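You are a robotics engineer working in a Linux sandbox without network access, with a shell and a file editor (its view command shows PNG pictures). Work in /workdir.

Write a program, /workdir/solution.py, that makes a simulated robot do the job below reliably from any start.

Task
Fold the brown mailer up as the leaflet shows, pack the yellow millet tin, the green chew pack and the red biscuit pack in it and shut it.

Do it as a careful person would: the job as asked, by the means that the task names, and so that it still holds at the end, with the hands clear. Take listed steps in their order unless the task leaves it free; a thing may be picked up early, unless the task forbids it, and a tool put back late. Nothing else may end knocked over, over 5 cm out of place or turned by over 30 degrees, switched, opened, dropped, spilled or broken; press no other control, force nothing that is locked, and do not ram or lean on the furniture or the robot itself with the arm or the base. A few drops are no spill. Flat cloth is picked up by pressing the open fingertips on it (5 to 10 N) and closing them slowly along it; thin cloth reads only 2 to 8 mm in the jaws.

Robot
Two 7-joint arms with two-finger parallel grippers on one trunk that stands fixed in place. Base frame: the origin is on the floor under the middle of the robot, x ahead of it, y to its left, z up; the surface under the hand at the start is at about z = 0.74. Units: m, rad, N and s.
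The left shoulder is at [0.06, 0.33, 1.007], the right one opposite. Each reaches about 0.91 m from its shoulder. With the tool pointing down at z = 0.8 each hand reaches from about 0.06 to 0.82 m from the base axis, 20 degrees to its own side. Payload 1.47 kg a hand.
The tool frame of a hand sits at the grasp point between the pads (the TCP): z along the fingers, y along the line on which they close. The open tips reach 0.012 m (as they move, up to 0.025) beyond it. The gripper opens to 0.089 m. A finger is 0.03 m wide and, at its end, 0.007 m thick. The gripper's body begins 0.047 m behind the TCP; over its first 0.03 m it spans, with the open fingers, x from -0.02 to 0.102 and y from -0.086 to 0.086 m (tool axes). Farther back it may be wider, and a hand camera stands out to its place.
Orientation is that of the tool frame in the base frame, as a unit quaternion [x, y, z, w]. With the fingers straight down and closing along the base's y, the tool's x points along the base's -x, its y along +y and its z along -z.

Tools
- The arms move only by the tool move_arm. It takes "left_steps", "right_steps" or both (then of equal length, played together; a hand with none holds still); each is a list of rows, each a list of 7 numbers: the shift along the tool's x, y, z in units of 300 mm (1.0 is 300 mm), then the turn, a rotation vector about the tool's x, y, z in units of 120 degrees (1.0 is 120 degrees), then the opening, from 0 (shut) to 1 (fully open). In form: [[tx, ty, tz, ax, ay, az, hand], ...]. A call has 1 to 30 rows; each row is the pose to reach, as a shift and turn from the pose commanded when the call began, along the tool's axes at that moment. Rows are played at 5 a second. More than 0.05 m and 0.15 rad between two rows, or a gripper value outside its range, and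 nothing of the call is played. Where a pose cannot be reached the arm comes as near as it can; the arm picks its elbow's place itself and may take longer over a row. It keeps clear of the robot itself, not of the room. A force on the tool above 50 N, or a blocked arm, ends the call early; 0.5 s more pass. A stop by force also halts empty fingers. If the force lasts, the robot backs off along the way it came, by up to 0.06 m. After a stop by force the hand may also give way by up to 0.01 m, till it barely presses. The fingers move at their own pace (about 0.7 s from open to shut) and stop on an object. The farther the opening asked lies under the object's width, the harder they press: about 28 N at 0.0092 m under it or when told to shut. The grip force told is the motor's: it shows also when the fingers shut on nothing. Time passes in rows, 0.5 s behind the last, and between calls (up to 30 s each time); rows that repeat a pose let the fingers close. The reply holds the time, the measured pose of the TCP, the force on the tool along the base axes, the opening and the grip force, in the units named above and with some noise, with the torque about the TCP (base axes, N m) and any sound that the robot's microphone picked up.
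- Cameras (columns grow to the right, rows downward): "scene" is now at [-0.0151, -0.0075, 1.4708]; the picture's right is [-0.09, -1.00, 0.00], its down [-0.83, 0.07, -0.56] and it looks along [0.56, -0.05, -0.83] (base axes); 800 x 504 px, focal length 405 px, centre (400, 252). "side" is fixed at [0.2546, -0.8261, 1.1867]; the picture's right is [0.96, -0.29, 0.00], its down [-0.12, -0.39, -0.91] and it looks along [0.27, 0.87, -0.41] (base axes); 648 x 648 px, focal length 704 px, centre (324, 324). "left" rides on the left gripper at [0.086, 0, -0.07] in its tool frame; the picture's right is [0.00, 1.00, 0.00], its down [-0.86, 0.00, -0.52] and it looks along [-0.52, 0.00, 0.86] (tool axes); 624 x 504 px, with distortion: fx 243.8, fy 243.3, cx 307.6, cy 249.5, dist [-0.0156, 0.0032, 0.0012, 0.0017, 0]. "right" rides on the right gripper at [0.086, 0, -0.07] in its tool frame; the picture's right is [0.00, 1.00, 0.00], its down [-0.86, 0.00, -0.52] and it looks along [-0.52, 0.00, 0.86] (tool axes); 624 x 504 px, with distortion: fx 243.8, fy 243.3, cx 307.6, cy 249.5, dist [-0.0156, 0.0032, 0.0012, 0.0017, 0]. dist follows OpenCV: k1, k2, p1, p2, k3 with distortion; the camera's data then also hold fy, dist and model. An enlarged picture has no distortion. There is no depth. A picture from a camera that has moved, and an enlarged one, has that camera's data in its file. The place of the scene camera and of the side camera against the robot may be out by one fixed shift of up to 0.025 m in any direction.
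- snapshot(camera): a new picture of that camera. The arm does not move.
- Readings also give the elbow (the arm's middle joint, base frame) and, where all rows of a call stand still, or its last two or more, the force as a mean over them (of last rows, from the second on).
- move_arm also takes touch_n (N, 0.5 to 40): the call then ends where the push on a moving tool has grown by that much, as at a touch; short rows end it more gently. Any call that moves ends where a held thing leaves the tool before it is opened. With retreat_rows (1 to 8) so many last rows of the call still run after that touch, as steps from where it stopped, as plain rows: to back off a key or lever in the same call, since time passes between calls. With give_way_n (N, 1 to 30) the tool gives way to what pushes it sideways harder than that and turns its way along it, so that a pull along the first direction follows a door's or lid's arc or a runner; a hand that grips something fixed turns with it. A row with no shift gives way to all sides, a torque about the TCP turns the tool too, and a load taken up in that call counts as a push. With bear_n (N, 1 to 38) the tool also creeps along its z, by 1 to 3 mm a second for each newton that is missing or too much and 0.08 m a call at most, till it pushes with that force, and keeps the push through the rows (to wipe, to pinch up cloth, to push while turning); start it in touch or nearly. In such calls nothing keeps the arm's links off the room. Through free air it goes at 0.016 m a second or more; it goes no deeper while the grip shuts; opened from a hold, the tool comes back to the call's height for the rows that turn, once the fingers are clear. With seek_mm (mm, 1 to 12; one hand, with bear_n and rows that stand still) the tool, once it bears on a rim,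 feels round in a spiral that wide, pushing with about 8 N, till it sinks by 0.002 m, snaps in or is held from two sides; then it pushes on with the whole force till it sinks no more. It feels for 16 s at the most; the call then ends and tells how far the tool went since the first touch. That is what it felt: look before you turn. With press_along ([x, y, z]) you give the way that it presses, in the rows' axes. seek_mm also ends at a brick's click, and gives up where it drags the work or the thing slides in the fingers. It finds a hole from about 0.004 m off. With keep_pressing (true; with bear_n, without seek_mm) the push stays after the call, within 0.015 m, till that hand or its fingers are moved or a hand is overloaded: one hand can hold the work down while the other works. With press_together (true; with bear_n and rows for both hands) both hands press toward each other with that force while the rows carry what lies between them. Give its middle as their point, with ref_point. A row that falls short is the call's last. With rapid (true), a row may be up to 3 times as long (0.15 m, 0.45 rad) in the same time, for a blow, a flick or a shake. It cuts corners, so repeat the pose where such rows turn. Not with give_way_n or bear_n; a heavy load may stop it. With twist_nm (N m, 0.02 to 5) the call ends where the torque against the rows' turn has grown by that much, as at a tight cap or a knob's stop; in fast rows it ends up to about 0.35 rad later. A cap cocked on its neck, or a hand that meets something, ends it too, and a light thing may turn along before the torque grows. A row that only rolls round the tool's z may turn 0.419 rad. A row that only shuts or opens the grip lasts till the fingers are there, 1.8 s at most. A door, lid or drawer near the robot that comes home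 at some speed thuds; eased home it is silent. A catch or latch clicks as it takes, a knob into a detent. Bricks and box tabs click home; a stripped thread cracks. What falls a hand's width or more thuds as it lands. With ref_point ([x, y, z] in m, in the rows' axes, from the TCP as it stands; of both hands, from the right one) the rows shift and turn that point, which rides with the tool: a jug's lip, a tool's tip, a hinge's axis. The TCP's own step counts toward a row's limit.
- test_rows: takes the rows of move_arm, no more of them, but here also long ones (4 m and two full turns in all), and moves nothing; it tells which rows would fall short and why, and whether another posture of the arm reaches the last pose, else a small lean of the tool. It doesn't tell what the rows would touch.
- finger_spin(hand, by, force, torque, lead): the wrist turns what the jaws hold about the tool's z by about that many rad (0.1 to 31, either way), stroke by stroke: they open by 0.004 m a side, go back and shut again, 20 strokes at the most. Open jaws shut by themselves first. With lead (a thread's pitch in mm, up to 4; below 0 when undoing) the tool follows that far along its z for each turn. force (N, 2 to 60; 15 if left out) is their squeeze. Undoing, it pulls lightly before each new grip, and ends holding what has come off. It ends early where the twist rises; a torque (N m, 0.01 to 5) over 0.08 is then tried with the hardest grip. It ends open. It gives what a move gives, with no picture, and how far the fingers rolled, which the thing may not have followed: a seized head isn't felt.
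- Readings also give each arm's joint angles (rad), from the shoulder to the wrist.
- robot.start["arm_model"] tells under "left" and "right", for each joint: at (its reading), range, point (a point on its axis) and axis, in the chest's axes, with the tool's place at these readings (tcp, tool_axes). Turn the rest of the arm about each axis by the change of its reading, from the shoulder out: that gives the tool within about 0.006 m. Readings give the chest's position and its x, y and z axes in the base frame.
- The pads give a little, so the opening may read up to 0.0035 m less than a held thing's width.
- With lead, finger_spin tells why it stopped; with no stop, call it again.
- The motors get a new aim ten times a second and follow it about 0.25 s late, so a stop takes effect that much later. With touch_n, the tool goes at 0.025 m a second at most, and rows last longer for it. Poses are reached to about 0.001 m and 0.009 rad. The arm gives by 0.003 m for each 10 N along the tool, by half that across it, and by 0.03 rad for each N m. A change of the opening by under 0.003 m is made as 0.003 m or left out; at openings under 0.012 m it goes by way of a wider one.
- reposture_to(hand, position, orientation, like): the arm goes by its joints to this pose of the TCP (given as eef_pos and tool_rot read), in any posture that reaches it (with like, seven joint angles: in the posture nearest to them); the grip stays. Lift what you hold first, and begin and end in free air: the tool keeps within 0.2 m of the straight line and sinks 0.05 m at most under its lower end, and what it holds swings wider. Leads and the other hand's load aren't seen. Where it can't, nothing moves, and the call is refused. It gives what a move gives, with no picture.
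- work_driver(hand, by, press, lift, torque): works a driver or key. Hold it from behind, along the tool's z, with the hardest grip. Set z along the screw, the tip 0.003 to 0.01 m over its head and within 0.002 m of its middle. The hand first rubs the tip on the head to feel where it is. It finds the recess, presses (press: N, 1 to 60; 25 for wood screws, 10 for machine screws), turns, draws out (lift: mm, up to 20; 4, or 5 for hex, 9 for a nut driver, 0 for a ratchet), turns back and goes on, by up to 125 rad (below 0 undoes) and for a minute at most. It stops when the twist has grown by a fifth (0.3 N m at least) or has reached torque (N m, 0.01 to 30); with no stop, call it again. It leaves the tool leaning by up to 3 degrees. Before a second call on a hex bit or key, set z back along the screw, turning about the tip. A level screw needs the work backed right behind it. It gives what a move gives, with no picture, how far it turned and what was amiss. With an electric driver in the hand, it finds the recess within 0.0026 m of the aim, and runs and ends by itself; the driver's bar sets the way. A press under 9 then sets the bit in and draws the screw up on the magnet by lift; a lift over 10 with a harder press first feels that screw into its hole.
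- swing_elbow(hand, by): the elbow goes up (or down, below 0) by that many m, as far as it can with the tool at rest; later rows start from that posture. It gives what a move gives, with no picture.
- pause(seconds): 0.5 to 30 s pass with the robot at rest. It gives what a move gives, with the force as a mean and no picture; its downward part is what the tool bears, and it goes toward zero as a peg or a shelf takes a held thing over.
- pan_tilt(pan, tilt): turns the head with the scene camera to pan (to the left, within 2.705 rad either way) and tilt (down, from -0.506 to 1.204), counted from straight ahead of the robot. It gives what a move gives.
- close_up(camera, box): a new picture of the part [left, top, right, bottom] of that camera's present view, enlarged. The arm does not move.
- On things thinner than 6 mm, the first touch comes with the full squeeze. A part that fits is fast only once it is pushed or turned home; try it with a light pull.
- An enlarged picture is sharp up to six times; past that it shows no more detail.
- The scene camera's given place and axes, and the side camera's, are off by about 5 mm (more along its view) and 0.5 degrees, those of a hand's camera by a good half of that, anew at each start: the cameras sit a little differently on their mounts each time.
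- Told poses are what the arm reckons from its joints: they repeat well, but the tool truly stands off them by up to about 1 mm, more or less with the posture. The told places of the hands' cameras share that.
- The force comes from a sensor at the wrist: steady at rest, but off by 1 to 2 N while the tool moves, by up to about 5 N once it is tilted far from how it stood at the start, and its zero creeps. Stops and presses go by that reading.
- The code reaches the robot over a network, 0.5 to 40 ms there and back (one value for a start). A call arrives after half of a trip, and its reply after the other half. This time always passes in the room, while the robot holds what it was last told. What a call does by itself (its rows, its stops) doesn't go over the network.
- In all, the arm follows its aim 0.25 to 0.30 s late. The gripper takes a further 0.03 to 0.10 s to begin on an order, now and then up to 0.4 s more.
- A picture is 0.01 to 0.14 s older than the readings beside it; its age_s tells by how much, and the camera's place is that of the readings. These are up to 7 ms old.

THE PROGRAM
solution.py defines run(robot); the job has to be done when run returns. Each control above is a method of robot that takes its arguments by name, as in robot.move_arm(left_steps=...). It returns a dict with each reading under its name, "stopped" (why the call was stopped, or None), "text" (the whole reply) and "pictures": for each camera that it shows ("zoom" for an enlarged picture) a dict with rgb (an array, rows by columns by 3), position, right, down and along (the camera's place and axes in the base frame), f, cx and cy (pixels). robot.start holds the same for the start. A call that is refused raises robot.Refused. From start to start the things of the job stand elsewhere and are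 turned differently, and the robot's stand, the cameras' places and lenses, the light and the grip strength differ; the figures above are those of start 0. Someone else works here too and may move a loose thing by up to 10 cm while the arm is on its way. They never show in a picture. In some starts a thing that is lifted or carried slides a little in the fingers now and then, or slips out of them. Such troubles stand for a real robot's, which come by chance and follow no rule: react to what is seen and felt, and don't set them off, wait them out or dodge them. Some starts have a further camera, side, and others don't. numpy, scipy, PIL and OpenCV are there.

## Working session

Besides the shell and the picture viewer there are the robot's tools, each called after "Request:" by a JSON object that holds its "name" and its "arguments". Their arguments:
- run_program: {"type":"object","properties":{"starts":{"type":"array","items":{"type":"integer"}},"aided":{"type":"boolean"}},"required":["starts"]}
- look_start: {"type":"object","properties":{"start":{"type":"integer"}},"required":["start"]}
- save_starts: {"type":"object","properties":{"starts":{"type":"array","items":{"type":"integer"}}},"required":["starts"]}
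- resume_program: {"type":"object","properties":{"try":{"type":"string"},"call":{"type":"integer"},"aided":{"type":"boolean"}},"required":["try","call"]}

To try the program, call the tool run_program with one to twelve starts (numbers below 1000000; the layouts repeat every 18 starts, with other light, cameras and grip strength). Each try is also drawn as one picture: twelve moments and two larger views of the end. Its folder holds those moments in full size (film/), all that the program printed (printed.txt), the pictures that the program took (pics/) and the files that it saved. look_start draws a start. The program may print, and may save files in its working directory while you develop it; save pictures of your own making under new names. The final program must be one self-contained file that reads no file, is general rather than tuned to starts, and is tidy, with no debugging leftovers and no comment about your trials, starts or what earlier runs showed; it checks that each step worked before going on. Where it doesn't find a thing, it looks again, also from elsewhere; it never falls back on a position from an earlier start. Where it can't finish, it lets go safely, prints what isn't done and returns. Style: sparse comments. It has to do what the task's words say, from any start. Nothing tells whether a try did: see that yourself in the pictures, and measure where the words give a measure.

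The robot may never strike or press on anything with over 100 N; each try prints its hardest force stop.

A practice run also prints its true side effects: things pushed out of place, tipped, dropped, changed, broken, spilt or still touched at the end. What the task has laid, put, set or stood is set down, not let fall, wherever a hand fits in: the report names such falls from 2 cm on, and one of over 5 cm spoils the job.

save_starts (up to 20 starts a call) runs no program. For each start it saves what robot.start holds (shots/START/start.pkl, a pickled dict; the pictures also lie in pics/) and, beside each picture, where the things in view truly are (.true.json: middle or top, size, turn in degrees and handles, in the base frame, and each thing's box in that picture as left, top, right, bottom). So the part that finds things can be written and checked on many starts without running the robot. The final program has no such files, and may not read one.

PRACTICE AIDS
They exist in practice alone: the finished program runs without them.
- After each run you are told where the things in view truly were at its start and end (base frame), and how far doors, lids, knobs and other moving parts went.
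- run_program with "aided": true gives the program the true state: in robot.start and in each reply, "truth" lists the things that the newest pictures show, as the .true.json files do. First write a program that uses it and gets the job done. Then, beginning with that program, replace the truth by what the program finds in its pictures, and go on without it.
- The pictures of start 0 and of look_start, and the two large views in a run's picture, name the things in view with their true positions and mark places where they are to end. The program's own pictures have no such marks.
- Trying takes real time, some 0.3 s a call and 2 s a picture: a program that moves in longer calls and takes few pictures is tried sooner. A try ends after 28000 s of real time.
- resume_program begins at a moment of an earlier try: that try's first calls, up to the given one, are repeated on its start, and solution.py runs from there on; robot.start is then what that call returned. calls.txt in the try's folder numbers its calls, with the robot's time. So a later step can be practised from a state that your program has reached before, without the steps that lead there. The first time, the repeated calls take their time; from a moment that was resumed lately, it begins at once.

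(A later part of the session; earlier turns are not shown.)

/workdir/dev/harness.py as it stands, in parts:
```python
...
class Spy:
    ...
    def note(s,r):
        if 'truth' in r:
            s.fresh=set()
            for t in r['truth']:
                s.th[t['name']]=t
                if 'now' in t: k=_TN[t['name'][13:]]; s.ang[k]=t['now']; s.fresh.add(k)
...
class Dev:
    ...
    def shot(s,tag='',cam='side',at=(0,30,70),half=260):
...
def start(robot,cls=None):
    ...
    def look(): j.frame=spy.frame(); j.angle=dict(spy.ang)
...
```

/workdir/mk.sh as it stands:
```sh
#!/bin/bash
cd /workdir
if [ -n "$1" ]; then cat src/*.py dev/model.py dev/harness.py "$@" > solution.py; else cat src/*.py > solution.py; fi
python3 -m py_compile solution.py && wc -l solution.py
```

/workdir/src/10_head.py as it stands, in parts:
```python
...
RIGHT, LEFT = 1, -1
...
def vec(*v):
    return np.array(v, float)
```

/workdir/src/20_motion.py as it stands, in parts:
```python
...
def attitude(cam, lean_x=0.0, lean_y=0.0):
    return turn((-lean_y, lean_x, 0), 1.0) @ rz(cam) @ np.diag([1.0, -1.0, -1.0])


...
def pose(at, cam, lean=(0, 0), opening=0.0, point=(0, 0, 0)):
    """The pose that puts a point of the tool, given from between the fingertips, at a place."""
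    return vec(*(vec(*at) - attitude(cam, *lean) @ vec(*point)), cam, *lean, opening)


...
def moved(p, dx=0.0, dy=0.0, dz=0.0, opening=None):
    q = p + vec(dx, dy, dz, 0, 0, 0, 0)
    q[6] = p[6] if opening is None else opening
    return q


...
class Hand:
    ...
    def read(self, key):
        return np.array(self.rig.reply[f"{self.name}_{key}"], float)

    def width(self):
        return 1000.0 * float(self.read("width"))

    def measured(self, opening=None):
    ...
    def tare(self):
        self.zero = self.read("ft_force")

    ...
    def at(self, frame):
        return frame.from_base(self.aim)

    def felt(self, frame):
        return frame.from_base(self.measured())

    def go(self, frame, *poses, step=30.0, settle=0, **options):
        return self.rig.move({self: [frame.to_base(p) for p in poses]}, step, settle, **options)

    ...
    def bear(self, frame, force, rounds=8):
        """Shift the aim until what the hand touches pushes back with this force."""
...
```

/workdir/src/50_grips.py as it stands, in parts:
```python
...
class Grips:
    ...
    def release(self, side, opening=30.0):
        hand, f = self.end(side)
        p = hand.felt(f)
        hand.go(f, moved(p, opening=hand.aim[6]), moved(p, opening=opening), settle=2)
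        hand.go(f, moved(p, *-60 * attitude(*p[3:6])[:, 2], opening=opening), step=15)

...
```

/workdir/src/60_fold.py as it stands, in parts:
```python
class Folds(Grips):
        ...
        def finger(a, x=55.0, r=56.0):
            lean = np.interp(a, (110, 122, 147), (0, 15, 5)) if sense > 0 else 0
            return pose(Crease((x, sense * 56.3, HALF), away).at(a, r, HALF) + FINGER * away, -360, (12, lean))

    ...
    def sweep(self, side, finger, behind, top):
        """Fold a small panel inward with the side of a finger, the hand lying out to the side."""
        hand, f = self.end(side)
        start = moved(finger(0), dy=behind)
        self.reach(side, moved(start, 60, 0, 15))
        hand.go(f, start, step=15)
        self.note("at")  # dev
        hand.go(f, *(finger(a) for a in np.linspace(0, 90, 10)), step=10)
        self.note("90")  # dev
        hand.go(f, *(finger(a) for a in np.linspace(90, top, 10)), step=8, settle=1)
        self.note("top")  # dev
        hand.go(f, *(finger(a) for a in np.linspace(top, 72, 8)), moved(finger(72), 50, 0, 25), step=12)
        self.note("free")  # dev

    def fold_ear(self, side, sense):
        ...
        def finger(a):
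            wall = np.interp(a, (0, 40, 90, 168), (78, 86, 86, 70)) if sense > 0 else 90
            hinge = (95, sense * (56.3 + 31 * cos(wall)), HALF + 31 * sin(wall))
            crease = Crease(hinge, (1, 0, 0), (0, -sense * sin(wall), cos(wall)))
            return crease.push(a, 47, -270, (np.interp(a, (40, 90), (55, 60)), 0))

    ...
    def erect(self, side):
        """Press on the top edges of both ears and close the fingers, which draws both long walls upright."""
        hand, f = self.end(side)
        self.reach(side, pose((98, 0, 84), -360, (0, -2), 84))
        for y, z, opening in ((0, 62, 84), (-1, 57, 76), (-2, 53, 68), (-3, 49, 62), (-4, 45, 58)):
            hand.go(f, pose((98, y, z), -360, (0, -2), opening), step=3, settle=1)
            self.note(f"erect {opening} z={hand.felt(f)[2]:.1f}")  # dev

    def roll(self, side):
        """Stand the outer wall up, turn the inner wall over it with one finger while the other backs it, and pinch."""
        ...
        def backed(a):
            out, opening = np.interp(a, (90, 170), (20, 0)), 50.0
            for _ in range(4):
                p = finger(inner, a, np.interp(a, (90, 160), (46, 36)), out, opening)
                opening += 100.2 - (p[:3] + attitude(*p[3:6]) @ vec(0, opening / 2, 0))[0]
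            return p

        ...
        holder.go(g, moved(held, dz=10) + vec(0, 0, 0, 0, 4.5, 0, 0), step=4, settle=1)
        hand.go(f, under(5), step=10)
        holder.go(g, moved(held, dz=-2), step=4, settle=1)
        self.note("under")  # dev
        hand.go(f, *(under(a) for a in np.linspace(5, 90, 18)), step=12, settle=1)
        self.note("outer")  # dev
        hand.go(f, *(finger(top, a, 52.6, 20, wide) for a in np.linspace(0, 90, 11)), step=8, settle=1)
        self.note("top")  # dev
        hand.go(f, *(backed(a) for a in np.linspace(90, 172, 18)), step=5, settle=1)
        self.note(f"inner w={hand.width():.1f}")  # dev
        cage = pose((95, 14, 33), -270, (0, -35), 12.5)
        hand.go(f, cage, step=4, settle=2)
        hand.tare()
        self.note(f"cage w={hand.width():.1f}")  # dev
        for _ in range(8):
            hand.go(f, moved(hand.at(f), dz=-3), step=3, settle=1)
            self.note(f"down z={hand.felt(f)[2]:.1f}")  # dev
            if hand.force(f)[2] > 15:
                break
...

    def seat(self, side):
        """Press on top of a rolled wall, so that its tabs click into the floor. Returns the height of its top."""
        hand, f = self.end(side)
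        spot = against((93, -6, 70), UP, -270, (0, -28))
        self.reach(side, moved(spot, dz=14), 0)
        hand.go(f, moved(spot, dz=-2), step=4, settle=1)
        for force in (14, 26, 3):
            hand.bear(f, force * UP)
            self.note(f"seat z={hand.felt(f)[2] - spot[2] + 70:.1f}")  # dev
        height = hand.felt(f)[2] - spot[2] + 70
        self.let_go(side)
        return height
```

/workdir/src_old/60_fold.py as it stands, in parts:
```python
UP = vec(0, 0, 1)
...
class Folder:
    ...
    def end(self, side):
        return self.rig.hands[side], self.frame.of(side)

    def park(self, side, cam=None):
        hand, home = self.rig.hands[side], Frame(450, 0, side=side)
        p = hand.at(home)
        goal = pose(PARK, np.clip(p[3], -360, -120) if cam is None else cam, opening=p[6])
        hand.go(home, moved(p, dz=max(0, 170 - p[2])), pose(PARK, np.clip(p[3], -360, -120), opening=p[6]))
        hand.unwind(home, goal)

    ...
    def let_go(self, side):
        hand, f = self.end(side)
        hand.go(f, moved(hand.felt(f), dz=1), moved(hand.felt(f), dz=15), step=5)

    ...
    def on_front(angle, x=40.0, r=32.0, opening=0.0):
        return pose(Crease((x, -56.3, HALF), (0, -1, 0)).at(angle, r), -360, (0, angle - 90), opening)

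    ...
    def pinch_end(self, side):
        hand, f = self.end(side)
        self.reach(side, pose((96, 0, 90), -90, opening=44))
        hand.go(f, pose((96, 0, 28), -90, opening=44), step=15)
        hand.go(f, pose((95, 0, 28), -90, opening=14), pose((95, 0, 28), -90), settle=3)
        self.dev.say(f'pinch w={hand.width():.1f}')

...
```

Request:
{"name": "resume_program", "arguments": {"try": "036_start0", "call": 161, "aided": true}}

```text
start 0: the program ran to its end; ended at 379 s after 18 calls; force stops 0; side effects: treat mailer left side is still touched; treat mailer left inner is still touched; picture: runs/039_start0/film.png
truly, at the start (base frame, m): brown mailer middle [0.453, -0.07, 0.741], turned -69.0 degrees; yellow millet tin middle [0.6, 0.274, 0.748], turned 97.0 degrees; brown mailer inside top [0.457, -0.068, 0.743], turned -69.0 degrees; green chew pack middle [0.386, -0.354, 0.748], turned 30.0 degrees; red biscuit pack middle [0.571, -0.404, 0.748], turned -151.0 degrees; brown mailer left wall top middle [0.393, 0.087, 0.741], turned to 0.0 degrees (shut 90.0, open 0.0); brown mailer left inner wall middle [0.38, 0.12, 0.741], turned to 0.0 degrees (shut 90.0, open 0.0); brown mailer left outer wall middle [0.406, 0.053, 0.741], turned to -0.0 degrees (shut 90.0, open 0.0); brown mailer right front ear middle [0.414, -0.213, 0.741], turned to -0.0 degrees (shut 90.0, open 0.0); brown mailer left front ear middle [0.328, 0.011, 0.741], turned to -0.0 degrees (shut 90.0, open 0.0); brown mailer left back ear middle [0.493, 0.074, 0.741], turned to 0.0 degrees (shut 90.0, open 0.0); brown mailer right outer wall middle [0.501, -0.192, 0.741], turned to -0.0 degrees (shut 90.0, open 0.0); brown mailer right wall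 top middle [0.514, -0.226, 0.741], turned to 0.0 degrees (shut 90.0, open 0.0); brown mailer right inner wall middle [0.527, -0.26, 0.741], turned to 0.0 degrees (shut 90.0, open 0.0); brown mailer front wall middle [0.37, -0.102, 0.741], turned to 0.0 degrees (shut 90.0, open 0.0); brown mailer left lid wing middle [0.579, 0.098, 0.741], turned to 0.0 degrees (shut 90.0, open 0.0)
truly, at the end (base frame, m): brown mailer middle [0.484, 0.011, 0.771], turned -86.0 degrees; yellow millet tin middle [0.6, 0.274, 0.748], turned 97.0 degrees; brown mailer inside top [0.488, 0.011, 0.772], turned -86.0 degrees; green chew pack middle [0.386, -0.354, 0.748], turned 30.0 degrees; red biscuit pack middle [0.571, -0.404, 0.748], turned -151.0 degrees; brown mailer left inner wall middle [0.481, 0.084, 0.823], turned to 100.5 degrees (shut 90.0, open 0.0); brown mailer left outer wall middle [0.479, 0.104, 0.818], turned to 88.7 degrees (shut 90.0, open 0.0); brown mailer left wall top middle [0.481, 0.097, 0.852], turned to 55.0 degrees (shut 90.0, open 0.0); brown mailer right back ear middle [0.528, -0.089, 0.79], turned to 82.9 degrees (shut 90.0, open 0.0); brown mailer left back ear middle [0.516, 0.102, 0.818], turned to 89.2 degrees (shut 90.0, open 0.0); brown mailer right front ear middle [0.455, -0.092, 0.792], turned to 86.0 degrees (shut 90.0, open 0.0); brown mailer right outer wall middle [0.492, -0.119, 0.753], turned to 2.1 degrees (shut 90.0, open 0.0); brown mailer right wall top middle [0.494, -0.155, 0.749], turned to 0.7 degrees (shut 90.0, open 0.0); brown mailer left lid wing middle [0.557, 0.109, 0.903], turned to 0.0 degrees (shut 90.0, open 0.0); brown mailer right lid wing middle [0.57, -0.111, 0.871], turned to 1.2 degrees (shut 90.0, open 0.0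); brown mailer back wall middle [0.546, 0.01, 0.801], turned to 81.7 degrees (shut 90.0, open 0.0)
truly, parts that move: brown mailer left wall top turns from 90 (shut) to 0 (open) degrees: 0 at the start, 0 to 69.5 on the way, 55 at the end; brown mailer left inner wall turns from 90 (shut) to 0 (open) degrees: 0 at the start, 0 to 119 on the way, 100.5 at the end; brown mailer left outer wall turns from 90 (shut) to 0 (open) degrees: -0 at the start, -0 to 90.4 on the way, 88.7 at the end; brown mailer right front ear turns from 90 (shut) to 0 (open) degrees: -0 at the start, -0 to 90.1 on the way, 86 at the end; brown mailer left front ear turns from 90 (shut) to 0 (open) degrees: -0 at the start, -0 to -0 on the way, -0 at the end; brown mailer left back ear turns from 90 (shut) to 0 (open) degrees: 0 at the start, 0 to 90 on the way, 89.2 at the end; brown mailer right outer wall turns from 90 (shut) to 0 (open) degrees: -0 at the start, -0 to 2.1 on the way, 2.1 at the end; brown mailer right wall top turns from 90 (shut) to 0 (open) degrees: 0 at the start, 0 to 0.7 on the way, 0.7 at the end
layout 0
low w=13.7 z=25.2 F=[-1.2  0.8  0.6] 90.0 60.0 115.3 tab 87.1 4.1 walls 91.3 86.0 ears 90.4 ***
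4 w=11.8 z=23.4 F=[ 0.7 -0.8  4.5] 90.2 60.3 117.0 tab 89.4 3.9 walls 91.3 86.0 ears 90.2 ***
far open w=11.8 z=23.3 F=[0.6 0.2 4.3] 90.2 60.4 117.0 tab 89.5 3.8 walls 91.3 81.6 ears 83.1 ***
pinch w=9.1 z=23.3 F=[0.5 1.7 4.3] 90.4 60.7 118.9 tab 92.1 3.7 walls 91.3 81.7 ears 83.1 ***
12 w=9.1 z=23.4 F=[ 0.   1.6 11.9] 90.4 60.7 119.0 tab 92.2 3.7 walls 91.2 81.7 ears 83.1 ***
24 w=9.1 z=23.2 F=[-0.1 -1.5 22.1] 90.3 61.3 118.4 tab 92.1 3.7 walls 91.2 81.7 ears 83.1 ***
open w=14.4 z=21.7 F=[-1.5  3.3 18.8] 90.1 66.0 110.8 tab 88.5 3.3 walls 91.2 81.9 ears 83.1 ***
16 w=14.4 z=21.7 F=[-1.8  0.9 16.5] 90.0 66.7 110.0 tab 88.4 3.3 walls 91.2 82.0 ears 83.1 ***
28 w=14.4 z=21.0 F=[ 0.2  0.2 26.4] 90.0 69.5 106.8 tab 87.8 3.0 walls 91.2 82.3 ears 83.2 ***
rel w=30.8 z=70.1 F=[ 0.3  1.6 -0.5] 88.7 55.0 100.5 tab 65.3 11.1 walls 91.2 81.7 ears 82.9 ***
```

```bash
cd /workdir; ls runs/030*; tail -32 runs/030*/printed.txt | cut -c1-170; echo; cat runs/031*/printed.txt | cut -c1-170 | head -20; echo; grep -n "top\|inner" runs/035*/printed.txt | cut -c1-150 | tail
```

```text
calls.txt
film
film.png
pics
printed.txt
shots.png
solution.py
#4 erect 80 z=65.7 d[0.2 0.5]/-0.2 Rwing=34 Lwing=1 RfE=78 RbE=74 LfE=84 LbE=79 front=68 back=68 Fl[-0.2  0.2  5.5]
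#5 erect 74 z=60.2 d[0.2 0.5]/-0.2 front=76 back=76 Fl[0.4 0.3 5. ] !l:link-lid7,link-Lwing3
#6 erect 68 z=57.1 d[0.2 0.5]/-0.2 front=81 back=80 lid=-2 Fl[0.2 0.4 6.6] !l:link-lid5,link-Lwing0
#7 erect 62 z=55.2 d[0.2 0.5]/-0.2 Lwing=-0 front=85 back=82 lid=-4 Fl[-0.8  0.2  9.4] !l:link-lid5,link-Lwing0
#8 erect 58 z=52.7 d[0.2 0.5]/-0.2 front=89 Fr[0.2 0.9 0.2] Fl[-1.1  0.6 11.4] !l:link-lid5,link-Lwing0
#9 erect 58 z=50.8 d[0.2 0.5]/-0.2 Lwing=-1 LfE=86 LbE=81 front=92 lid=-6 Fr[0.2 0.9 0.2] Fl[-0.7 -0.2 15.7] !l:link-lid4,link-Lwing0
#12 pinch w=3.0 d[ 0.  -0.1]/-0.1 RfE=90 RbE=90 Fr[ 0.6 -1.   3.7] Fl[-0.6 -0.1 15.8] !r:body-Rwing3 !l:link-lid4,link-Lwing0
#17 CHECK held d[-0.3  0.9]/-0.1 Rwing=34 RfE=90 RbE=90 LfE=83 LbE=78 front=92 back=83 lid=-2 Fr[-0.2 -0.3  3.8] !r:body-Rwing0
#19 lifted d[-1.  0.]/0.0 tilt4  Fr[-0.1  0.2 -1.1] !q7r-2.9 !r:body-Rwing0
#20 under d[-0.9  0.1]/-0.0 tilt4 Linner=2 Ltop=1 Louter=2 Fr[ 0.1  0.3 -1.1] !q7r-2.9 !r:body-Rwing0
#21 down d[-0.7  0.3]/0.1 Linner=5 Ltop=6 Louter=10 Fr[ 0.2 -1.4  4. ] Fl[-0.8 -0.2 -0.6] !r:body-Rwing0
#22 outer 30 d[-0.7 -0.3]/0.8 tilt1 Linner=13 Ltop=15 Router=1 Louter=20 Fr[ 0.8 -0.   3.8] Fl[-0.8 -0.3 -0.9] !r:body-Rwing0
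#23 outer 60 d[-0.9 -0.5]/0.8 Linner=6 Ltop=8 Louter=57 Fr[-0.  -0.3  4.2] !r:body-Rwing0
#24 outer 90 d[-0.7 -0. ]/0.6 Linner=5 Ltop=6 LfE=89 LbE=89 Louter=88 Fr[-0.1 -0.4  4.2] Fl[-0.7  0.2  1. ] !r:body-Rwing0
#25 roll 45 d[-0. -0.]/0.6 Linner=13 Ltop=29 Louter=90 Fr[ 0.7 -0.4  4.1] Fl[-1.7  0.3  1.8] !r:body-Rwing0
#26 roll 90 d[ 0.3 -0.1]/0.6 Ltop=77 Fr[0.3 0.6 2.8] Fl[-1.8  0.1  3.3] !r:body-Rwing0
#27 roll 115 w=50.5 g=0.1 d[ 0.3 -0.1]/0.6 Linner=30 Ltop=83 Fr[ 1.1 -1.6  6. ] Fl[-0.5  0.3  2.9] !r:body-Rwing0
  >>#28 stopped in row 7 (left hand): the held thing left the tool; the commanded pose is now the measured one
#28 roll 140 w=38.4 g=1.2 d[ 0.  -0.1]/0.6 Linner=55 Fr[ 0.4 -1.2  1.7] Fl[-0.3  0.   2. ] !r:body-Rwing0
#29 roll 160 w=24.7 g=0.9 d[-0.7 -0. ]/0.6 Linner=76 Fl[ 0.6 -0.2  2.1] !aa24 !r:body-Rwing0 !l:link-Louter6,link-Ltop8
#30 roll 172 w=19.4 g=8.1 d[ 0.  -0.1]/0.6 Linner=84 Fl[1.3 0.7 5.6] !aa17 !r:body-Rwing0 !l:link-Louter5,link-Ltop6
#31 pinch w=9.5 d[-0. -0.]/0.6 Linner=110 Ltop=70 Fr[-0.2 -0.4 -0.9] Fl[-1.  -1.3  9.7] !aa18 !r:body-Rwing0 !l:link-Louter5,link-Ltop5,link-Linner4
#33 free d[-0.4  0.5]/0.2 Linner=108 Fl[0.3 0.3 0.9] !r:body-Rwing0
#40 CHECK end d[-0.7  0.7]/0.3 Rwing=34 RfE=79 Linner=108 RbE=74 Ltop=71 LfE=90 LbE=90 Louter=90 front=91 back=83

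#6 press 8 z=70.7 d[ 0.  -0.3]/-0.0 Rwing=34 Lwing=-1 Ltop=73 RfE=79 RbE=74 Louter=90 Linner=106 LfE=90 LbE=90 lid=-1 front=83 back=83 Fl[-0.1 -0.7  6.7]
  >>#9 heard: click, click
#9 press 16 z=69.3 d[0. 0.]/0.1 Ltop=83 Linner=97 front=87 back=87 Fl[-1.2 -1.2 14.9]
#11 press 28 z=68.6 d[0. 0.]/0.1 Ltop=89 Linner=91 Fl[-1.4 -1.2 26.4]
#16 press 3 z=69.7 d[-1.  -1.3]/0.3 tilt1 back=88 Fr[0.1 0.9 0.3] Fl[1.  0.9 3.5]
#20 ear [101.3  22.1  61.7] d[-2.  -0.9]/0.0 Rwing=28 Fl[0.5 0.1 3.4] !r:link-Rwing0,body-Rwing0
#21 ear [100.9  20.8  59.6] d[-2.  -0.9]/0.0  Fl[0.7 0.1 3.6] !r:link-Rwing0,body-Rwing0
#22 ear [100.7  19.8  58.7] d[-2.  -0.9]/0.0  Fr[ 0.8 -1.6  4.4] Fl[0.6 0.2 3.3] !r:link-Rwing1,body-Rwing0
#23 ear [100.6  19.3  58.1] d[-2.  -0.9]/0.0  Fr[ 0.1 -1.6  6.5] Fl[0.7 0.4 3.2] !r:link-Rwing2,body-Rwing0
#24 ear [100.5  18.4  57.6] d[-2.  -0.9]/0.0 Rwing=26 Fr[ 0.7 -3.1 10.7] Fl[0.8 0.6 3.1] !r:link-Rwing4,body-Rwing2
#25 ear [100.5  17.8  56.9] d[-2.  -0.9]/0.0 Rwing=25 Fr[ 1.  -5.3 14.4] Fl[0.9 0.7 2.9] !r:link-Rwing5,body-Rwing3
#26 ear [100.5  17.5  56.6] d[-2.  -0.9]/0.0  Fr[ 1.5 -4.9 17.3] Fl[0.9 0.9 3. ] !r:link-Rwing6,body-Rwing4
#29 press 8 z=69.4 d[-2.  -0.9]/0.0  Fr[ 1.5 -4.6 17.2] Fl[-0.6 -1.   8. ] !r:link-Rwing6,body-Rwing3
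#32 press 16 z=68.9 d[-2.  -0.9]/0.0  Fr[ 1.3 -3.9 16.6] Fl[-1.1 -0.7 15.6] !r:link-Rwing6,body-Rwing3
#35 press 28 z=68.6 d[-2.  -0.9]/0.0  Fr[ 1.2 -3.3 16. ] Fl[-1.6 -1.7 27.8] !r:link-Rwing6,body-Rwing3
#41 press 3 z=69.1 d[-2.  -0.6]/0.3 Linner=90 Fr[ 1.2 -3.8 16.5] Fl[-0.4 -0.3  3.9] !r:link-Rwing6,body-Rwing4
#43 CHECK d[-2.  -0.6]/0.3 Rwing=26 Ltop=89 RfE=79 RbE=74 Louter=90 Linner=90 LfE=90 LbE=90 front=88 back=88 !r:link-Rwing7,body-Rwing5

38:#80 pinch w=2.7 d[75.4  1.7]/0.4 LfE=68 Louter=0 back=76 Ltop=28 LbE=65 Linner=61 !l:link-Linner5
39:#84 under d[0.1 0.3]/-0.4  Fl[ 0.2 -0.4  2.4] !l:link-Linner5
40:#85 outer d[0.1 0.3]/-0.4 Ltop=27 Linner=63 Fl[0.2 0.2 3.3] !l:link-Linner5
41:#86 top d[0.  0.5]/-0.3  Fl[0.2 0.1 3.2] !l:link-Linner5
42:#87 inner w=16.3 d[-0.1  0.4]/-0.4 front=73 RbE=86 Fl[-0.7  0.   3.2] !r:link-RfE5 !l:link-Linner5
43:#88 pinch w=3.0 d[-0.2  0.6]/-0.1 RfE=90 RbE=90 Fr[ 0.5 -0.8  2.5] Fl[-0.6  0.   3.8] !r:link-RfE4 !l:link-Linner5
44:#100 seat z=29.9 d[ 0.1 -6.4]/-2.4 front=86 Ltop=26 RfE=83 Linner=64 RbE=83 Fr[0.5 4.5 5.8] Fl[-0.4 -1.8  1.2] !r:link-RfE7 !l:link-Linner5
45:#106 seat z=24.5 d[-0.3 -6.7]/-2.2 front=90 Louter=-1 RfE=74 RbE=73 Fr[ 1.8  0.2 25. ] Fl[-0.5 -2.7  1.5] !r:link-RfE5 !l:link-Linner5
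46:#110 seat z=24.0 d[-0.3 -6.4]/-2.5 RfE=72 Fr[0.4 1.1 2.9] Fl[-0.5 -1.7  3.4] !r:link-RfE5 !l:link-Linner5
47:#117 CHECK box d[0. 0.]/0.0 front=76 LfE=68 Louter=11 back=70 Ltop=27 LbE=65 lid=-0 RfE=72 Linner=61 RbE=72
```

```bash
cd /workdir; grep -n "def roll" -A42 runs/030*/solution.py | cut -c1-190; grep -n "def run" -A25 runs/030*/solution.py | cut -c1-200; grep -n "Ltop" runs/035*/printed.txt | cut -c1-150 | head -8; head -c 1500 runs/035*/printed.txt
```

```text
458:    def roll(self, side):
459-        """Stand the outer wall up, turn the inner wall over it with one finger while the other backs it, and pinch."""
460-        hand, f = self.end(side)
461-        holder, g = self.end(-side)
462-        outer = Crease((98.3, 6, HALF), (1, 0, 0))
463-        top, inner = Crease((98.3, 6, 67.55), (0, 0, 1), (-1, 0, 0)), Crease((91.7, 6, 67.55), (0, 0, 1), (-1, 0, 0))
464-
465-        def finger(crease, a, r, out, opening, front=-35):
466-            return against(crease.at(a, r, HALF), crease.outward(a), -270, (out, front), opening, -1)
467-
468-        def backed(a):
469-            out, opening = np.interp(a, (90, 170), (20, 0)), 50.0
470-            for _ in range(4):
471-                p = finger(inner, a, np.interp(a, (90, 160), (46, 36)), out, opening)
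472-                opening += 100.2 - (p[:3] + attitude(*p[3:6]) @ vec(0, opening / 2, 0))[0]
473-            return p
474-
475-        wide = backed(90)[6]
476-
477-        def under(a):
478-            lean = np.interp(a, (30, 90), (40, 20)), np.interp(a, (15, 70), (0, -35))
479-            opening = np.interp(a, (35, 80), (0, wide))
480-            return pose(outer.at(a, 119, HALF), -270, lean, opening, (0, -opening / 2 - FINGER, 0))
481-
482-        self.reach(side, moved(under(5), 45, 0, 5))
483-        held = holder.at(g)
484-        holder.go(g, moved(held, dz=10) + vec(0, 0, 0, 0, 4.5, 0, 0), step=4, settle=1)
485-        self.dev.say('lifted')
486-        hand.go(f, under(5), step=10)
487-        self.dev.say('under')
488-        holder.go(g, moved(held, dz=-2), step=4, settle=1)
489-        self.dev.say('down')
490-        for a0, a1 in ((5, 30), (30, 60), (60, 90)):
491-            hand.go(f, *(under(a) for a in np.linspace(a0, a1, 7)), step=12, settle=1)
492-            self.dev.say(f'outer {a1}')
493-        for a0, a1 in ((0, 45), (45, 90)):
494-            hand.go(f, *(finger(top, a, 52.6, 20, wide) for a in np.linspace(a0, a1, 6)), step=8, settle=1)
495-            self.dev.say(f'roll {a1}')
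496-        for a0, a1 in ((90, 115), (115, 140), (140, 160), (160, 172)):
497-            hand.go(f, *(backed(a) for a in np.linspace(a0, a1, 6)), step=5, settle=1)
498-            self.dev.say(f'roll {a1} w={hand.width():.1f} g={hand.read("finger_force")}')
499-        p = backed(180)
500-        hand.go(f, p, moved(p, opening=0), settle=3)
665:def run(robot):
666-    j,spy=start(robot); d=j.dev; s=LEFT
667-    j.park(-s,-90)
668-    j.erect(s); j.frame=spy.frame(); j.pinch_end(-s); d.shot('pinched',at=(0,0,50),half=170)
669-    j.let_go(s); j.park(s,-270); d.say('CHECK held'); j.frame=spy.frame()
670-    j.roll(s)
671-    j.park(s); j.drop_front(-s); j.park(-s); spy.snapshot(camera='scene'); d.say('CHECK end'); d.shot('end',at=(0,0,50),half=170); d.shot('end','scene',at=(0,0,50),half=170)
28:#53 under d[-0.9  0.3]/-0.1 Louter=10 Ltop=6 Linner=5 Fr[ 0.8 -2.4  5.6] Fl[-1.   0.3 -0.7] !r:body-Rwing8 !l:link-Linner8
30:#55 top d[-0.6  0.7]/0.1 Louter=90 Ltop=68 Linner=22 Fr[ 1.  -0.4  5.5] Fl[-2.4 -0.8  4.2]
32:#57 inner w=16.3 d[-0.3  0.4]/0.4 Ltop=63 Linner=108 Fr[ 1.4 -2.2  5. ] Fl[-1.2  0.3  3.3] !aa19 !l:link-Louter4,link-Ltop5,body-Ltop6,body-Linner7
33:#58 pinch w=9.1 d[-0.3  0.7]/0.1 Linner=116 Fr[ 1.2 -1.5  5.6] Fl[-0.8 -0.3  3. ] !aa21 !r:body-Rwing8 !l:link-LfE8,link-Louter4,link-Ltop4,body-Lt
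34:#64 seat z=69.2 d[-2.6  0. ]/0.4 LfE=88 Louter=52 Ltop=42 Linner=78 Fr[-1.1  0.9  3.7] Fl[ 0.5 -1.2 13. ] !aa12
35:#66 seat z=69.1 d[-2.6  0. ]/0.4 Ltop=38 LbE=90 Linner=82 Fr[-0.5 -0.4  6.3] Fl[-0.6 -0.6 24.8] !aa15
37:#77 CHECK left d[0. 0.]/0.0 front=76 LfE=87 Louter=51 back=78 Ltop=36 LbE=83 RfE=86 Linner=64 RbE=83
38:#80 pinch w=2.7 d[75.4  1.7]/0.4 LfE=68 Louter=0 back=76 Ltop=28 LbE=65 Linner=61 !l:link-Linner5
layout 0
#2 at d[0.6 0.2]/-0.6 front=90 back=72 Rwing=1 Fl[-1.4  0.3  1.1] !l:link-front7
#3 90 d[ 0.2 -0. ]/-0.7 back=84 RbE=89 Fr[1.  0.4 0.1] Fl[-2.   0.   1.4] !l:link-front7
#4 top d[0. 1.]/0.0 back=62 RbE=160 Fl[-2.1  0.6  0.7] !r:cam-Rwing6 !l:link-front7
#5 free d[0.4 1. ]/-0.1 back=64 RbE=83 Fl[-2.5  0.6  0.6] !l:link-front7
#7 at d[1.4 0.2]/-0.6  Fl[-1.   0.6  1. ] !l:link-front7
#8 90 d[0.6 0.2]/-0.1 RfE=89 Fl[-2.1  1.3  0.6] !l:link-front7
#9 top d[ 1.  -0.8]/-0.7 RfE=166 Fl[-2.7  0.2  1.1] !l:link-front7
#10 free d[ 1.4 -0.6]/-0.3 RfE=86 Fl[-0.5  1.  -0.4] !l:link-front7
#16 CHECK ears d[0. 0.]/0.0 front=76 back=65 RfE=86 RbE=83 Fl[-1.1  1.3 -2.5]
#22 at d[0.4 0. ]/0.1 front=90 back=66 !r:link-front7
#23 90 d[0.6 0. ]/0.1 back=85 LbE=89 Fl[-1.1 -0.2  0. ] !r:link-front7
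#24 top d[0.8 0.4]/-0.2 back=62 LbE=160 Fr[0.5 0.8 0.2] Fl[-0.5 -0.8  0.2] !r:link-front7 !l:cam-Lwing4
#25 free d[0.4 0. ]/0.1 back=63 LbE=83 !r:link-front7
#27 at d[0.4 0. ]/0.1 back=64 !r:link-front7
#28 90 d[1.  0.2]/0.0 LfE=88 Fr[ 1.2  0.5 -0.5] Fl[-1.  -0.5  0.4] !r:link-front7
#29 top d[ 0.4 -0.6]/0.3 LfE=168 back=66 !r:link-front7 !l:link-LfE8
#30 free d[0.4 0. ]/0.1 LfE=87 !r:link-front7
#36 CHECK ears d[0. 0.]/0.0 front=76 LfE=87 back=68 LbE=83 RfE=86 RbE=83
#38 erect 84 z=66.1 d[0.2 0.2]/-0.1 front=82 back=69 Fl[-1.  -0.1  6.1]
#39 erect 76 z=60.9 d[0.2 0.2]/-0.1 front=90 LfE=88 back=81 lid=-1 Fl[ 0.3 -0.4  5.4] !l:link-lid4,link-Lwing0
#40 erect 68 z=59.4 d[0.2 0.2]/-0.1 front=92 back=
```

```bash
cd /workdir; grep -n "def erect" -A12 runs/030*/solution.py | cut -c1-190; sed -n '130,142p' runs/035*/calls.txt | cut -c1-160; grep -n "over\|122" runs/033*/printed.txt | cut -c1-150
```

```text
443:    def erect(self, side):
444-        """Press on the top edges of both ears and close the fingers, which draws both long walls upright."""
445-        hand, f = self.end(side)
446-        self.reach(side, pose((99, 0, 82), -360, opening=80))
447-        for opening, z in ((80, 62), (74, 57), (68, 53), (62, 49), (58, 45), (58, 41)):
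448-            hand.go(f, pose((99, 0, z), -360, opening=opening), step=3, settle=1)
449-            self.dev.say(f'erect {opening} z={hand.felt(f)[2]:.1f}')
450-
451-    def pinch_end(self, side):
452-        hand, f = self.end(side)
453-        self.reach(side, pose((96, 0, 90), -90, opening=44))
454-        hand.go(f, pose((96, 0, 28), -90, opening=44), step=15)
455-        hand.go(f, pose((95, 0, 28), -90, opening=14), pose((95, 0, 28), -90), settle=3)
130 283.9 s move_arm
131 287.9 s move_arm
132 290.7 s move_arm
133 294.1 s move_arm
134 296.9 s move_arm
135 299.4 s reposture_to
136 301.4 s move_arm
137 302.7 s move_arm
138 304.7 s move_arm
139 310.6 s reposture_to
140 313.6 s move_arm
141 316.0 s move_arm
142 317.7 s move_arm
28:#78 122 d[0.1 0.1]/-0.1 lid=6 Rwing=6 Fr[-0.1  1.1  0.5] Fl[-0.4 -1.5 19.6]
29:#80 over 142 d[-0.  -0.7]/0.2 LbE=-3 RbE=-3 back=138 lid=1 Rwing=1 Fr[1.2 4.2 4.3] Fl[-0.3 -1.8 19.8]
30:#81 over 148 d[-0.  -0.7]/0.2 LbE=-7 RbE=-7 back=140 Fr[1.1 5.2 8. ] Fl[-0.5 -1.7 19.8]
31:#82 over 153 d[-0.  -0.7]/0.2 LbE=-13 RbE=-13 back=143 Fr[ 2.3  4.1 12.7] Fl[-0.3 -1.6 19.8]
33:#88 122 d[-1.7 16.2]/4.1 tilt1 front=108 Fr[ 0.8 -2.6 -0.1] Fl[ 2.6  0.1 17. ]
34:#90 over 142 d[-2.2 17.4]/4.4 front=126 Fr[ 0.2 -1.3  3.2] Fl[ 2.5  0.  17.1]
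35:#91 over 148 d[-2.2 17.4]/4.4 front=131 Fr[ 0.4 -1.7  3.7] Fl[ 2.4  0.1 17.1]
36:#92 over 153 d[-2.2 17.4]/4.4 RfE=-1 LfE=-1 front=136 Fr[ 1.  -2.1  6.4] Fl[ 2.3  0.  17. ]
37:#93 over 157 d[-2.4 17.5]/4.2 RfE=-4 LfE=-4 front=139 Fr[ 1.9 -2.5  9.5] Fl[ 2.6 -0.2 17. ]
```

```bash
cd /workdir; python3 - <<'E'
s=open('src/60_fold.py').read()
a=s.index('        cage = pose((95, 14, 33)'); b=s.index('    def seat(')
s=s[:a]+'''        hand.go(f, pose((95, 24, 29), -270, (0, -35), hand.aim[6]), step=5)
        hand.go(f, moved(hand.at(f), opening=0), settle=3)
        self.note(f"pinch w={hand.width():.1f}")  # dev
        hand.go(f, moved(hand.at(f), opening=14), settle=3)
        hand.tare()
        self.note(f"cage w={hand.width():.1f}")  # dev
        hand.go(f, moved(hand.at(f), dz=-8), step=3, settle=1)
        for force in (10, 20, 30):
            hand.bear(f, force * UP, 3)
            self.note(f"pressed z={hand.felt(f)[2]:.1f}")  # dev
        self.release(side)
        self.note("released")  # dev

'''+s[b:]
s=s.replace('''        self.note("top")  # dev
        hand.go(f, *(backed(a)''','''        self.note("top")  # dev
        hand.go(f, finger(inner, 93, 24, 20, wide), finger(inner, 103, 24, 20, wide), step=8, settle=1)
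        self.note("rub")  # dev
        hand.go(f, *(backed(a)''').replace("np.linspace(90, 172, 18)","np.linspace(105, 172, 15)")
s=s.replace("for y, z, opening in ((0, 62, 84), (-1, 57, 76), (-2, 53, 68), (-3, 49, 62), (-4, 45, 58)):","for y, z, opening in ((0, 62, 84), (-1, 57, 76), (-2, 53, 68), (-3, 49, 62)):")
open('src/60_fold.py','w').write(s)
E
cat > dev/t1.py <<'E'
def run(robot):
    j,spy=start(robot); h,f=j.end(RIGHT); h.aim=h.measured(0.0)
    j.park(LEFT,-360); h.go(f,j.on_front(62),step=8,settle=1); j.release(RIGHT); j.park(RIGHT,-90); j.look(); j.note('CHECK ears')
    j.erect(LEFT); j.pinch_end(RIGHT); j.let_go(LEFT); j.park(LEFT,-270); j.look(); j.note('CHECK held')
    j.roll(LEFT); j.park(LEFT,-90); j.release(RIGHT); j.park(RIGHT,-270); j.look(); j.note('CHECK left')
E
./mk.sh dev/p1.py dev/t1.py
```

```text
785 solution.py
```

Request:
{"name": "resume_program", "arguments": {"try": "035_start0", "call": 133, "aided": true}}

```text
start 0: the program ran to its end; ended at 395 s after 46 calls; force stops 0; side effects: none; picture: runs/040_start0/film.png
truly, at the start (base frame, m): brown mailer middle [0.453, -0.07, 0.741], turned -69.0 degrees; yellow millet tin middle [0.6, 0.274, 0.748], turned 97.0 degrees; brown mailer inside top [0.457, -0.068, 0.743], turned -69.0 degrees; green chew pack middle [0.386, -0.354, 0.748], turned 30.0 degrees; red biscuit pack middle [0.571, -0.404, 0.748], turned -151.0 degrees; brown mailer left wall top middle [0.393, 0.087, 0.741], turned to 0.0 degrees (shut 90.0, open 0.0); brown mailer left inner wall middle [0.38, 0.12, 0.741], turned to 0.0 degrees (shut 90.0, open 0.0); brown mailer left outer wall middle [0.406, 0.053, 0.741], turned to -0.0 degrees (shut 90.0, open 0.0); brown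 mailer right front ear middle [0.414, -0.213, 0.741], turned to -0.0 degrees (shut 90.0, open 0.0); brown mailer left front ear middle [0.328, 0.011, 0.741], turned to -0.0 degrees (shut 90.0, open 0.0); brown mailer left back ear middle [0.493, 0.074, 0.741], turned to 0.0 degrees (shut 90.0, open 0.0); brown mailer right outer wall middle [0.501, -0.192, 0.741], turned to -0.0 degrees (shut 90.0, open 0.0); brown mailer right wall top middle [0.514, -0.226, 0.741], turned to 0.0 degrees (shut 90.0, open 0.0); brown mailer right inner wall middle [0.527, -0.26, 0.741], turned to 0.0 degrees (shut 90.0, open 0.0); brown mailer front wall middle [0.37, -0.102, 0.741], turned to 0.0 degrees (shut 90.0, open 0.0); brown mailer left lid wing middle [0.579, 0.098, 0.741], turned to 0.0 degrees (shut 90.0, open 0.0)
truly, at the end (base frame, m): brown mailer middle [0.504, -0.004, 0.741], turned -94.0 degrees; yellow millet tin middle [0.6, 0.274, 0.748], turned 97.0 degrees; brown mailer inside top [0.508, -0.004, 0.743], turned -94.0 degrees; green chew pack middle [0.386, -0.354, 0.748], turned 30.0 degrees; red biscuit pack middle [0.571, -0.404, 0.748], turned -151.0 degrees; brown mailer right lid wing middle [0.559, -0.12, 0.862], turned to 1.2 degrees (shut 90.0, open 0.0); brown mailer left lid wing middle [0.575, 0.103, 0.862], turned to 0.2 degrees (shut 90.0, open 0.0); brown mailer left wall top middle [0.511, 0.091, 0.807], turned to 90.6 degrees (shut 90.0, open 0.0); brown mailer right inner wall middle [0.489, -0.207, 0.743], turned to 0.0 degrees (shut 90.0, open 0.0); brown mailer right wall top middle [0.492, -0.171, 0.742], turned to 0.1 degrees (shut 90.0, open 0.0); brown mailer right front ear middle [0.464, -0.098, 0.774], turned to 86.3 degrees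 (shut 90.0, open 0.0); brown mailer left front ear middle [0.478, 0.093, 0.774], turned to 89.5 degrees (shut 90.0, open 0.0); brown mailer tuck flap middle [0.573, -0.009, 0.946], turned to -0.0 degrees (shut 90.0, open 0.0); brown mailer right back ear middle [0.53, -0.104, 0.774], turned to 83.2 degrees (shut 90.0, open 0.0); brown mailer left outer wall middle [0.511, 0.094, 0.775], turned to 89.6 degrees (shut 90.0, open 0.0); brown mailer left inner wall middle [0.511, 0.087, 0.775], turned to 88.8 degrees (shut 90.0, open 0.0)
truly, parts that move: brown mailer left wall top turns from 90 (shut) to 0 (open) degrees: 0 at the start, -0.4 to 91.9 on the way, 90.6 at the end; brown mailer left inner wall turns from 90 (shut) to 0 (open) degrees: 0 at the start, 0 to 105.1 on the way, 88.8 at the end; brown mailer left outer wall turns from 90 (shut) to 0 (open) degrees: -0 at the start, -0 to 90.4 on the way, 89.6 at the end; brown mailer right front ear turns from 90 (shut) to 0 (open) degrees: -0 at the start, -0.9 to 166.1 on the way, 86.3 at the end; brown mailer left front ear turns from 90 (shut) to 0 (open) degrees: -0 at the start, -0.9 to 167.5 on the way, 89.5 at the end; brown mailer left back ear turns from 90 (shut) to 0 (open) degrees: 0 at the start, -1 to 160.4 on the way, 89.5 at the end; brown mailer right outer wall turns from 90 (shut) to 0 (open) degrees: -0 at the start, -0 to 0.9 on the way, 0.6 at the end; brown mailer right wall top turns from 90 (shut) to 0 (open) degrees: 0 at the start, 0 to 0.1 on the way, 0.1 at the end
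layout 0
#7 CHECK ears d[0. 0.]/0.0 front=62 RfE=86 LfE=87 LbE=83 RbE=83 back=66 Rwing=1
#9 erect 84 z=66.5 d[-0.2 -0.2]/0.4 front=68 LfE=88 Fl[-0.8 -0.4  5.8]
#10 erect 76 z=61.0 d[-0.2 -0.2]/0.4 front=77 back=79 Fl[0.4 0.1 5.3] !l:link-lid2,link-Lwing0
#11 erect 68 z=58.6 d[-0.2 -0.2]/0.4 front=81 back=83 lid=-3 Fl[-0.3  0.3  6.7] !l:link-lid3,link-Lwing0
#12 erect 62 z=55.9 d[-0.2 -0.2]/0.4 front=85 LfE=90 LbE=85 back=84 lid=-4 Fl[-1.   0.5  9.1] !l:link-lid2,link-Lwing0
#15 pinch w=2.7 d[ 0.2 -0.4]/0.2 RfE=90 RbE=90 Fr[-0.1  1.  -0.1] Fl[-0.9  0.   8.8] !l:link-lid3,link-Lwing0
#18 CHECK held d[0. 0.]/0.0 front=85 RfE=90 LfE=87 LbE=83 RbE=90 back=85 lid=-2
#22 under d[-1.3  0.6]/0.3 Linner=5 Ltop=6 Louter=10 Fr[ 0.3 -0.2  4.1] !l:link-Linner8
#23 outer d[-1.3  0.1]/0.5 Louter=89 LfE=89 LbE=89 Fr[-0.   0.3  4. ]
#24 top d[-0.2 -0.1]/0.8 Linner=10 Ltop=79 Louter=90 Fr[0.2 0.8 4.1] Fl[-1.6 -0.2  2.6]
#25 rub d[-0.2 -0.1]/0.8 Linner=15 Ltop=89 Louter=77 LfE=87 LbE=88 Fr[-0.1  1.3  3. ] Fl[ 1.9 -0.7  6.5]
#26 inner w=20.5 d[-0.2 -0.1]/0.8 Linner=79 Ltop=86 Louter=90 LfE=90 LbE=90 Fr[0.5 0.4 4.6] Fl[ 0.8 -1.   7.1] !aa24 !l:link-Louter4,link-Ltop5
#28 pinch w=17.9 d[-0.2  7.9]/-3.3 Linner=91 Ltop=77 Fr[-0.5  2.6  2.7] Fl[-0.5 -7.1 14.5] !aa24 !l:link-LfE8,link-Louter4,link-Ltop5
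#29 cage w=14.1 d[0.3 1.9]/-0.4 Linner=105 Ltop=74 Fr[ 1.  -0.8  6.4] !aa24 !l:link-Louter6,body-Louter6,link-Ltop7,body-Ltop4,link-Linner6,body-Linner4
  >>#31 heard: click, click
#32 pressed z=20.5 d[-0.3  0.9]/-0.1 Linner=99 Ltop=80 Fr[ 0.7 -0.4  5.6] Fl[-0.2  0.5  8.9] !l:body-LfE0,link-Louter5,body-Louter0,link-Ltop7,body-Ltop0,link-Linner7,body-Linner1
#35 pressed z=19.4 d[-0.3  0.9]/-0.1 Linner=93 Ltop=87 Fr[0.2 0.9 3.7] Fl[ 0.6 -0.9 20.5] !aa25 !l:link-LfE8,body-LfE0,link-Louter5,body-Louter0,link-Ltop7,body-Ltop0,link-Linner7,body-Linner1
#38 pressed z=18.8 d[-0.3  0.9]/-0.1 Linner=88 Ltop=92 Fr[-0.3  2.4  2.8] Fl[-0.1  0.5 29. ] !aa25 !l:link-LfE8,body-LfE0,link-Louter5,body-Louter0,link-Ltop7,body-Ltop0,link-Linner7,body-Linner1
#40 released d[-0.3  0.5]/-0.0 Ltop=91 Fr[0.3 0.7 5. ]
#46 CHECK left d[0. 0.]/0.0 front=87 RfE=86 Linner=89 Ltop=91 Louter=90 LfE=90 LbE=90 RbE=83 back=87
```

```bash
cd /workdir; python3 - <<'E'
s=open('src/60_fold.py').read()
s=s.replace('''        hand.go(f, finger(inner, 93, 24, 20, wide), finger(inner, 103, 24, 20, wide), step=8, settle=1)
        self.note("rub")  # dev
''','').replace("np.linspace(105, 172, 15)","np.linspace(90, 172, 18)")
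s=s.replace('''        hand.go(f, pose((95, 24, 29), -270, (0, -35), hand.aim[6]), step=5)
        hand.go(f, moved(hand.at(f), opening=0), settle=3)
''','''        hand.go(f, pose((95.5, 20, 31), -270, (0, -35)), settle=5)
''')
s=s.replace('''                opening += 100.2 - (p[:3] + attitude(*p[3:6]) @ vec(0, opening / 2, 0))[0]
            return p
''','''                opening += 100.2 - (p[:3] + attitude(*p[3:6]) @ vec(0, opening / 2, 0))[0]
            return moved(p, dy=np.interp(a, (90, 150), (0, 14)))
''')
s=s.replace("hand.go(f, moved(hand.at(f), dz=-8), step=3, settle=1)\n        for force in (10, 20, 30)","hand.go(f, moved(hand.at(f), dz=-11), step=3, settle=1)\n        for force in (14, 28)")
open('src/60_fold.py','w').write(s)
E
cat > dev/t1.py <<'E'
def run(robot):
    j,spy=start(robot); h,f=j.end(RIGHT); h.aim=h.measured(0.0)
    j.roll(LEFT); j.park(LEFT,-90); j.release(RIGHT); j.park(RIGHT,-270); j.look(); j.note('CHECK left')
    j.pinch_end(LEFT); j.look(); j.roll(RIGHT); j.park(RIGHT,-270); j.release(LEFT); j.park(LEFT,-360); j.look(); j.note('CHECK box')
    j.dev.shot('box','scene',at=(0,20,80),half=200); j.dev.shot('box','side',at=(0,20,80),half=200)
E
./mk.sh dev/p1.py dev/t1.py
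```

```text
782 solution.py
```

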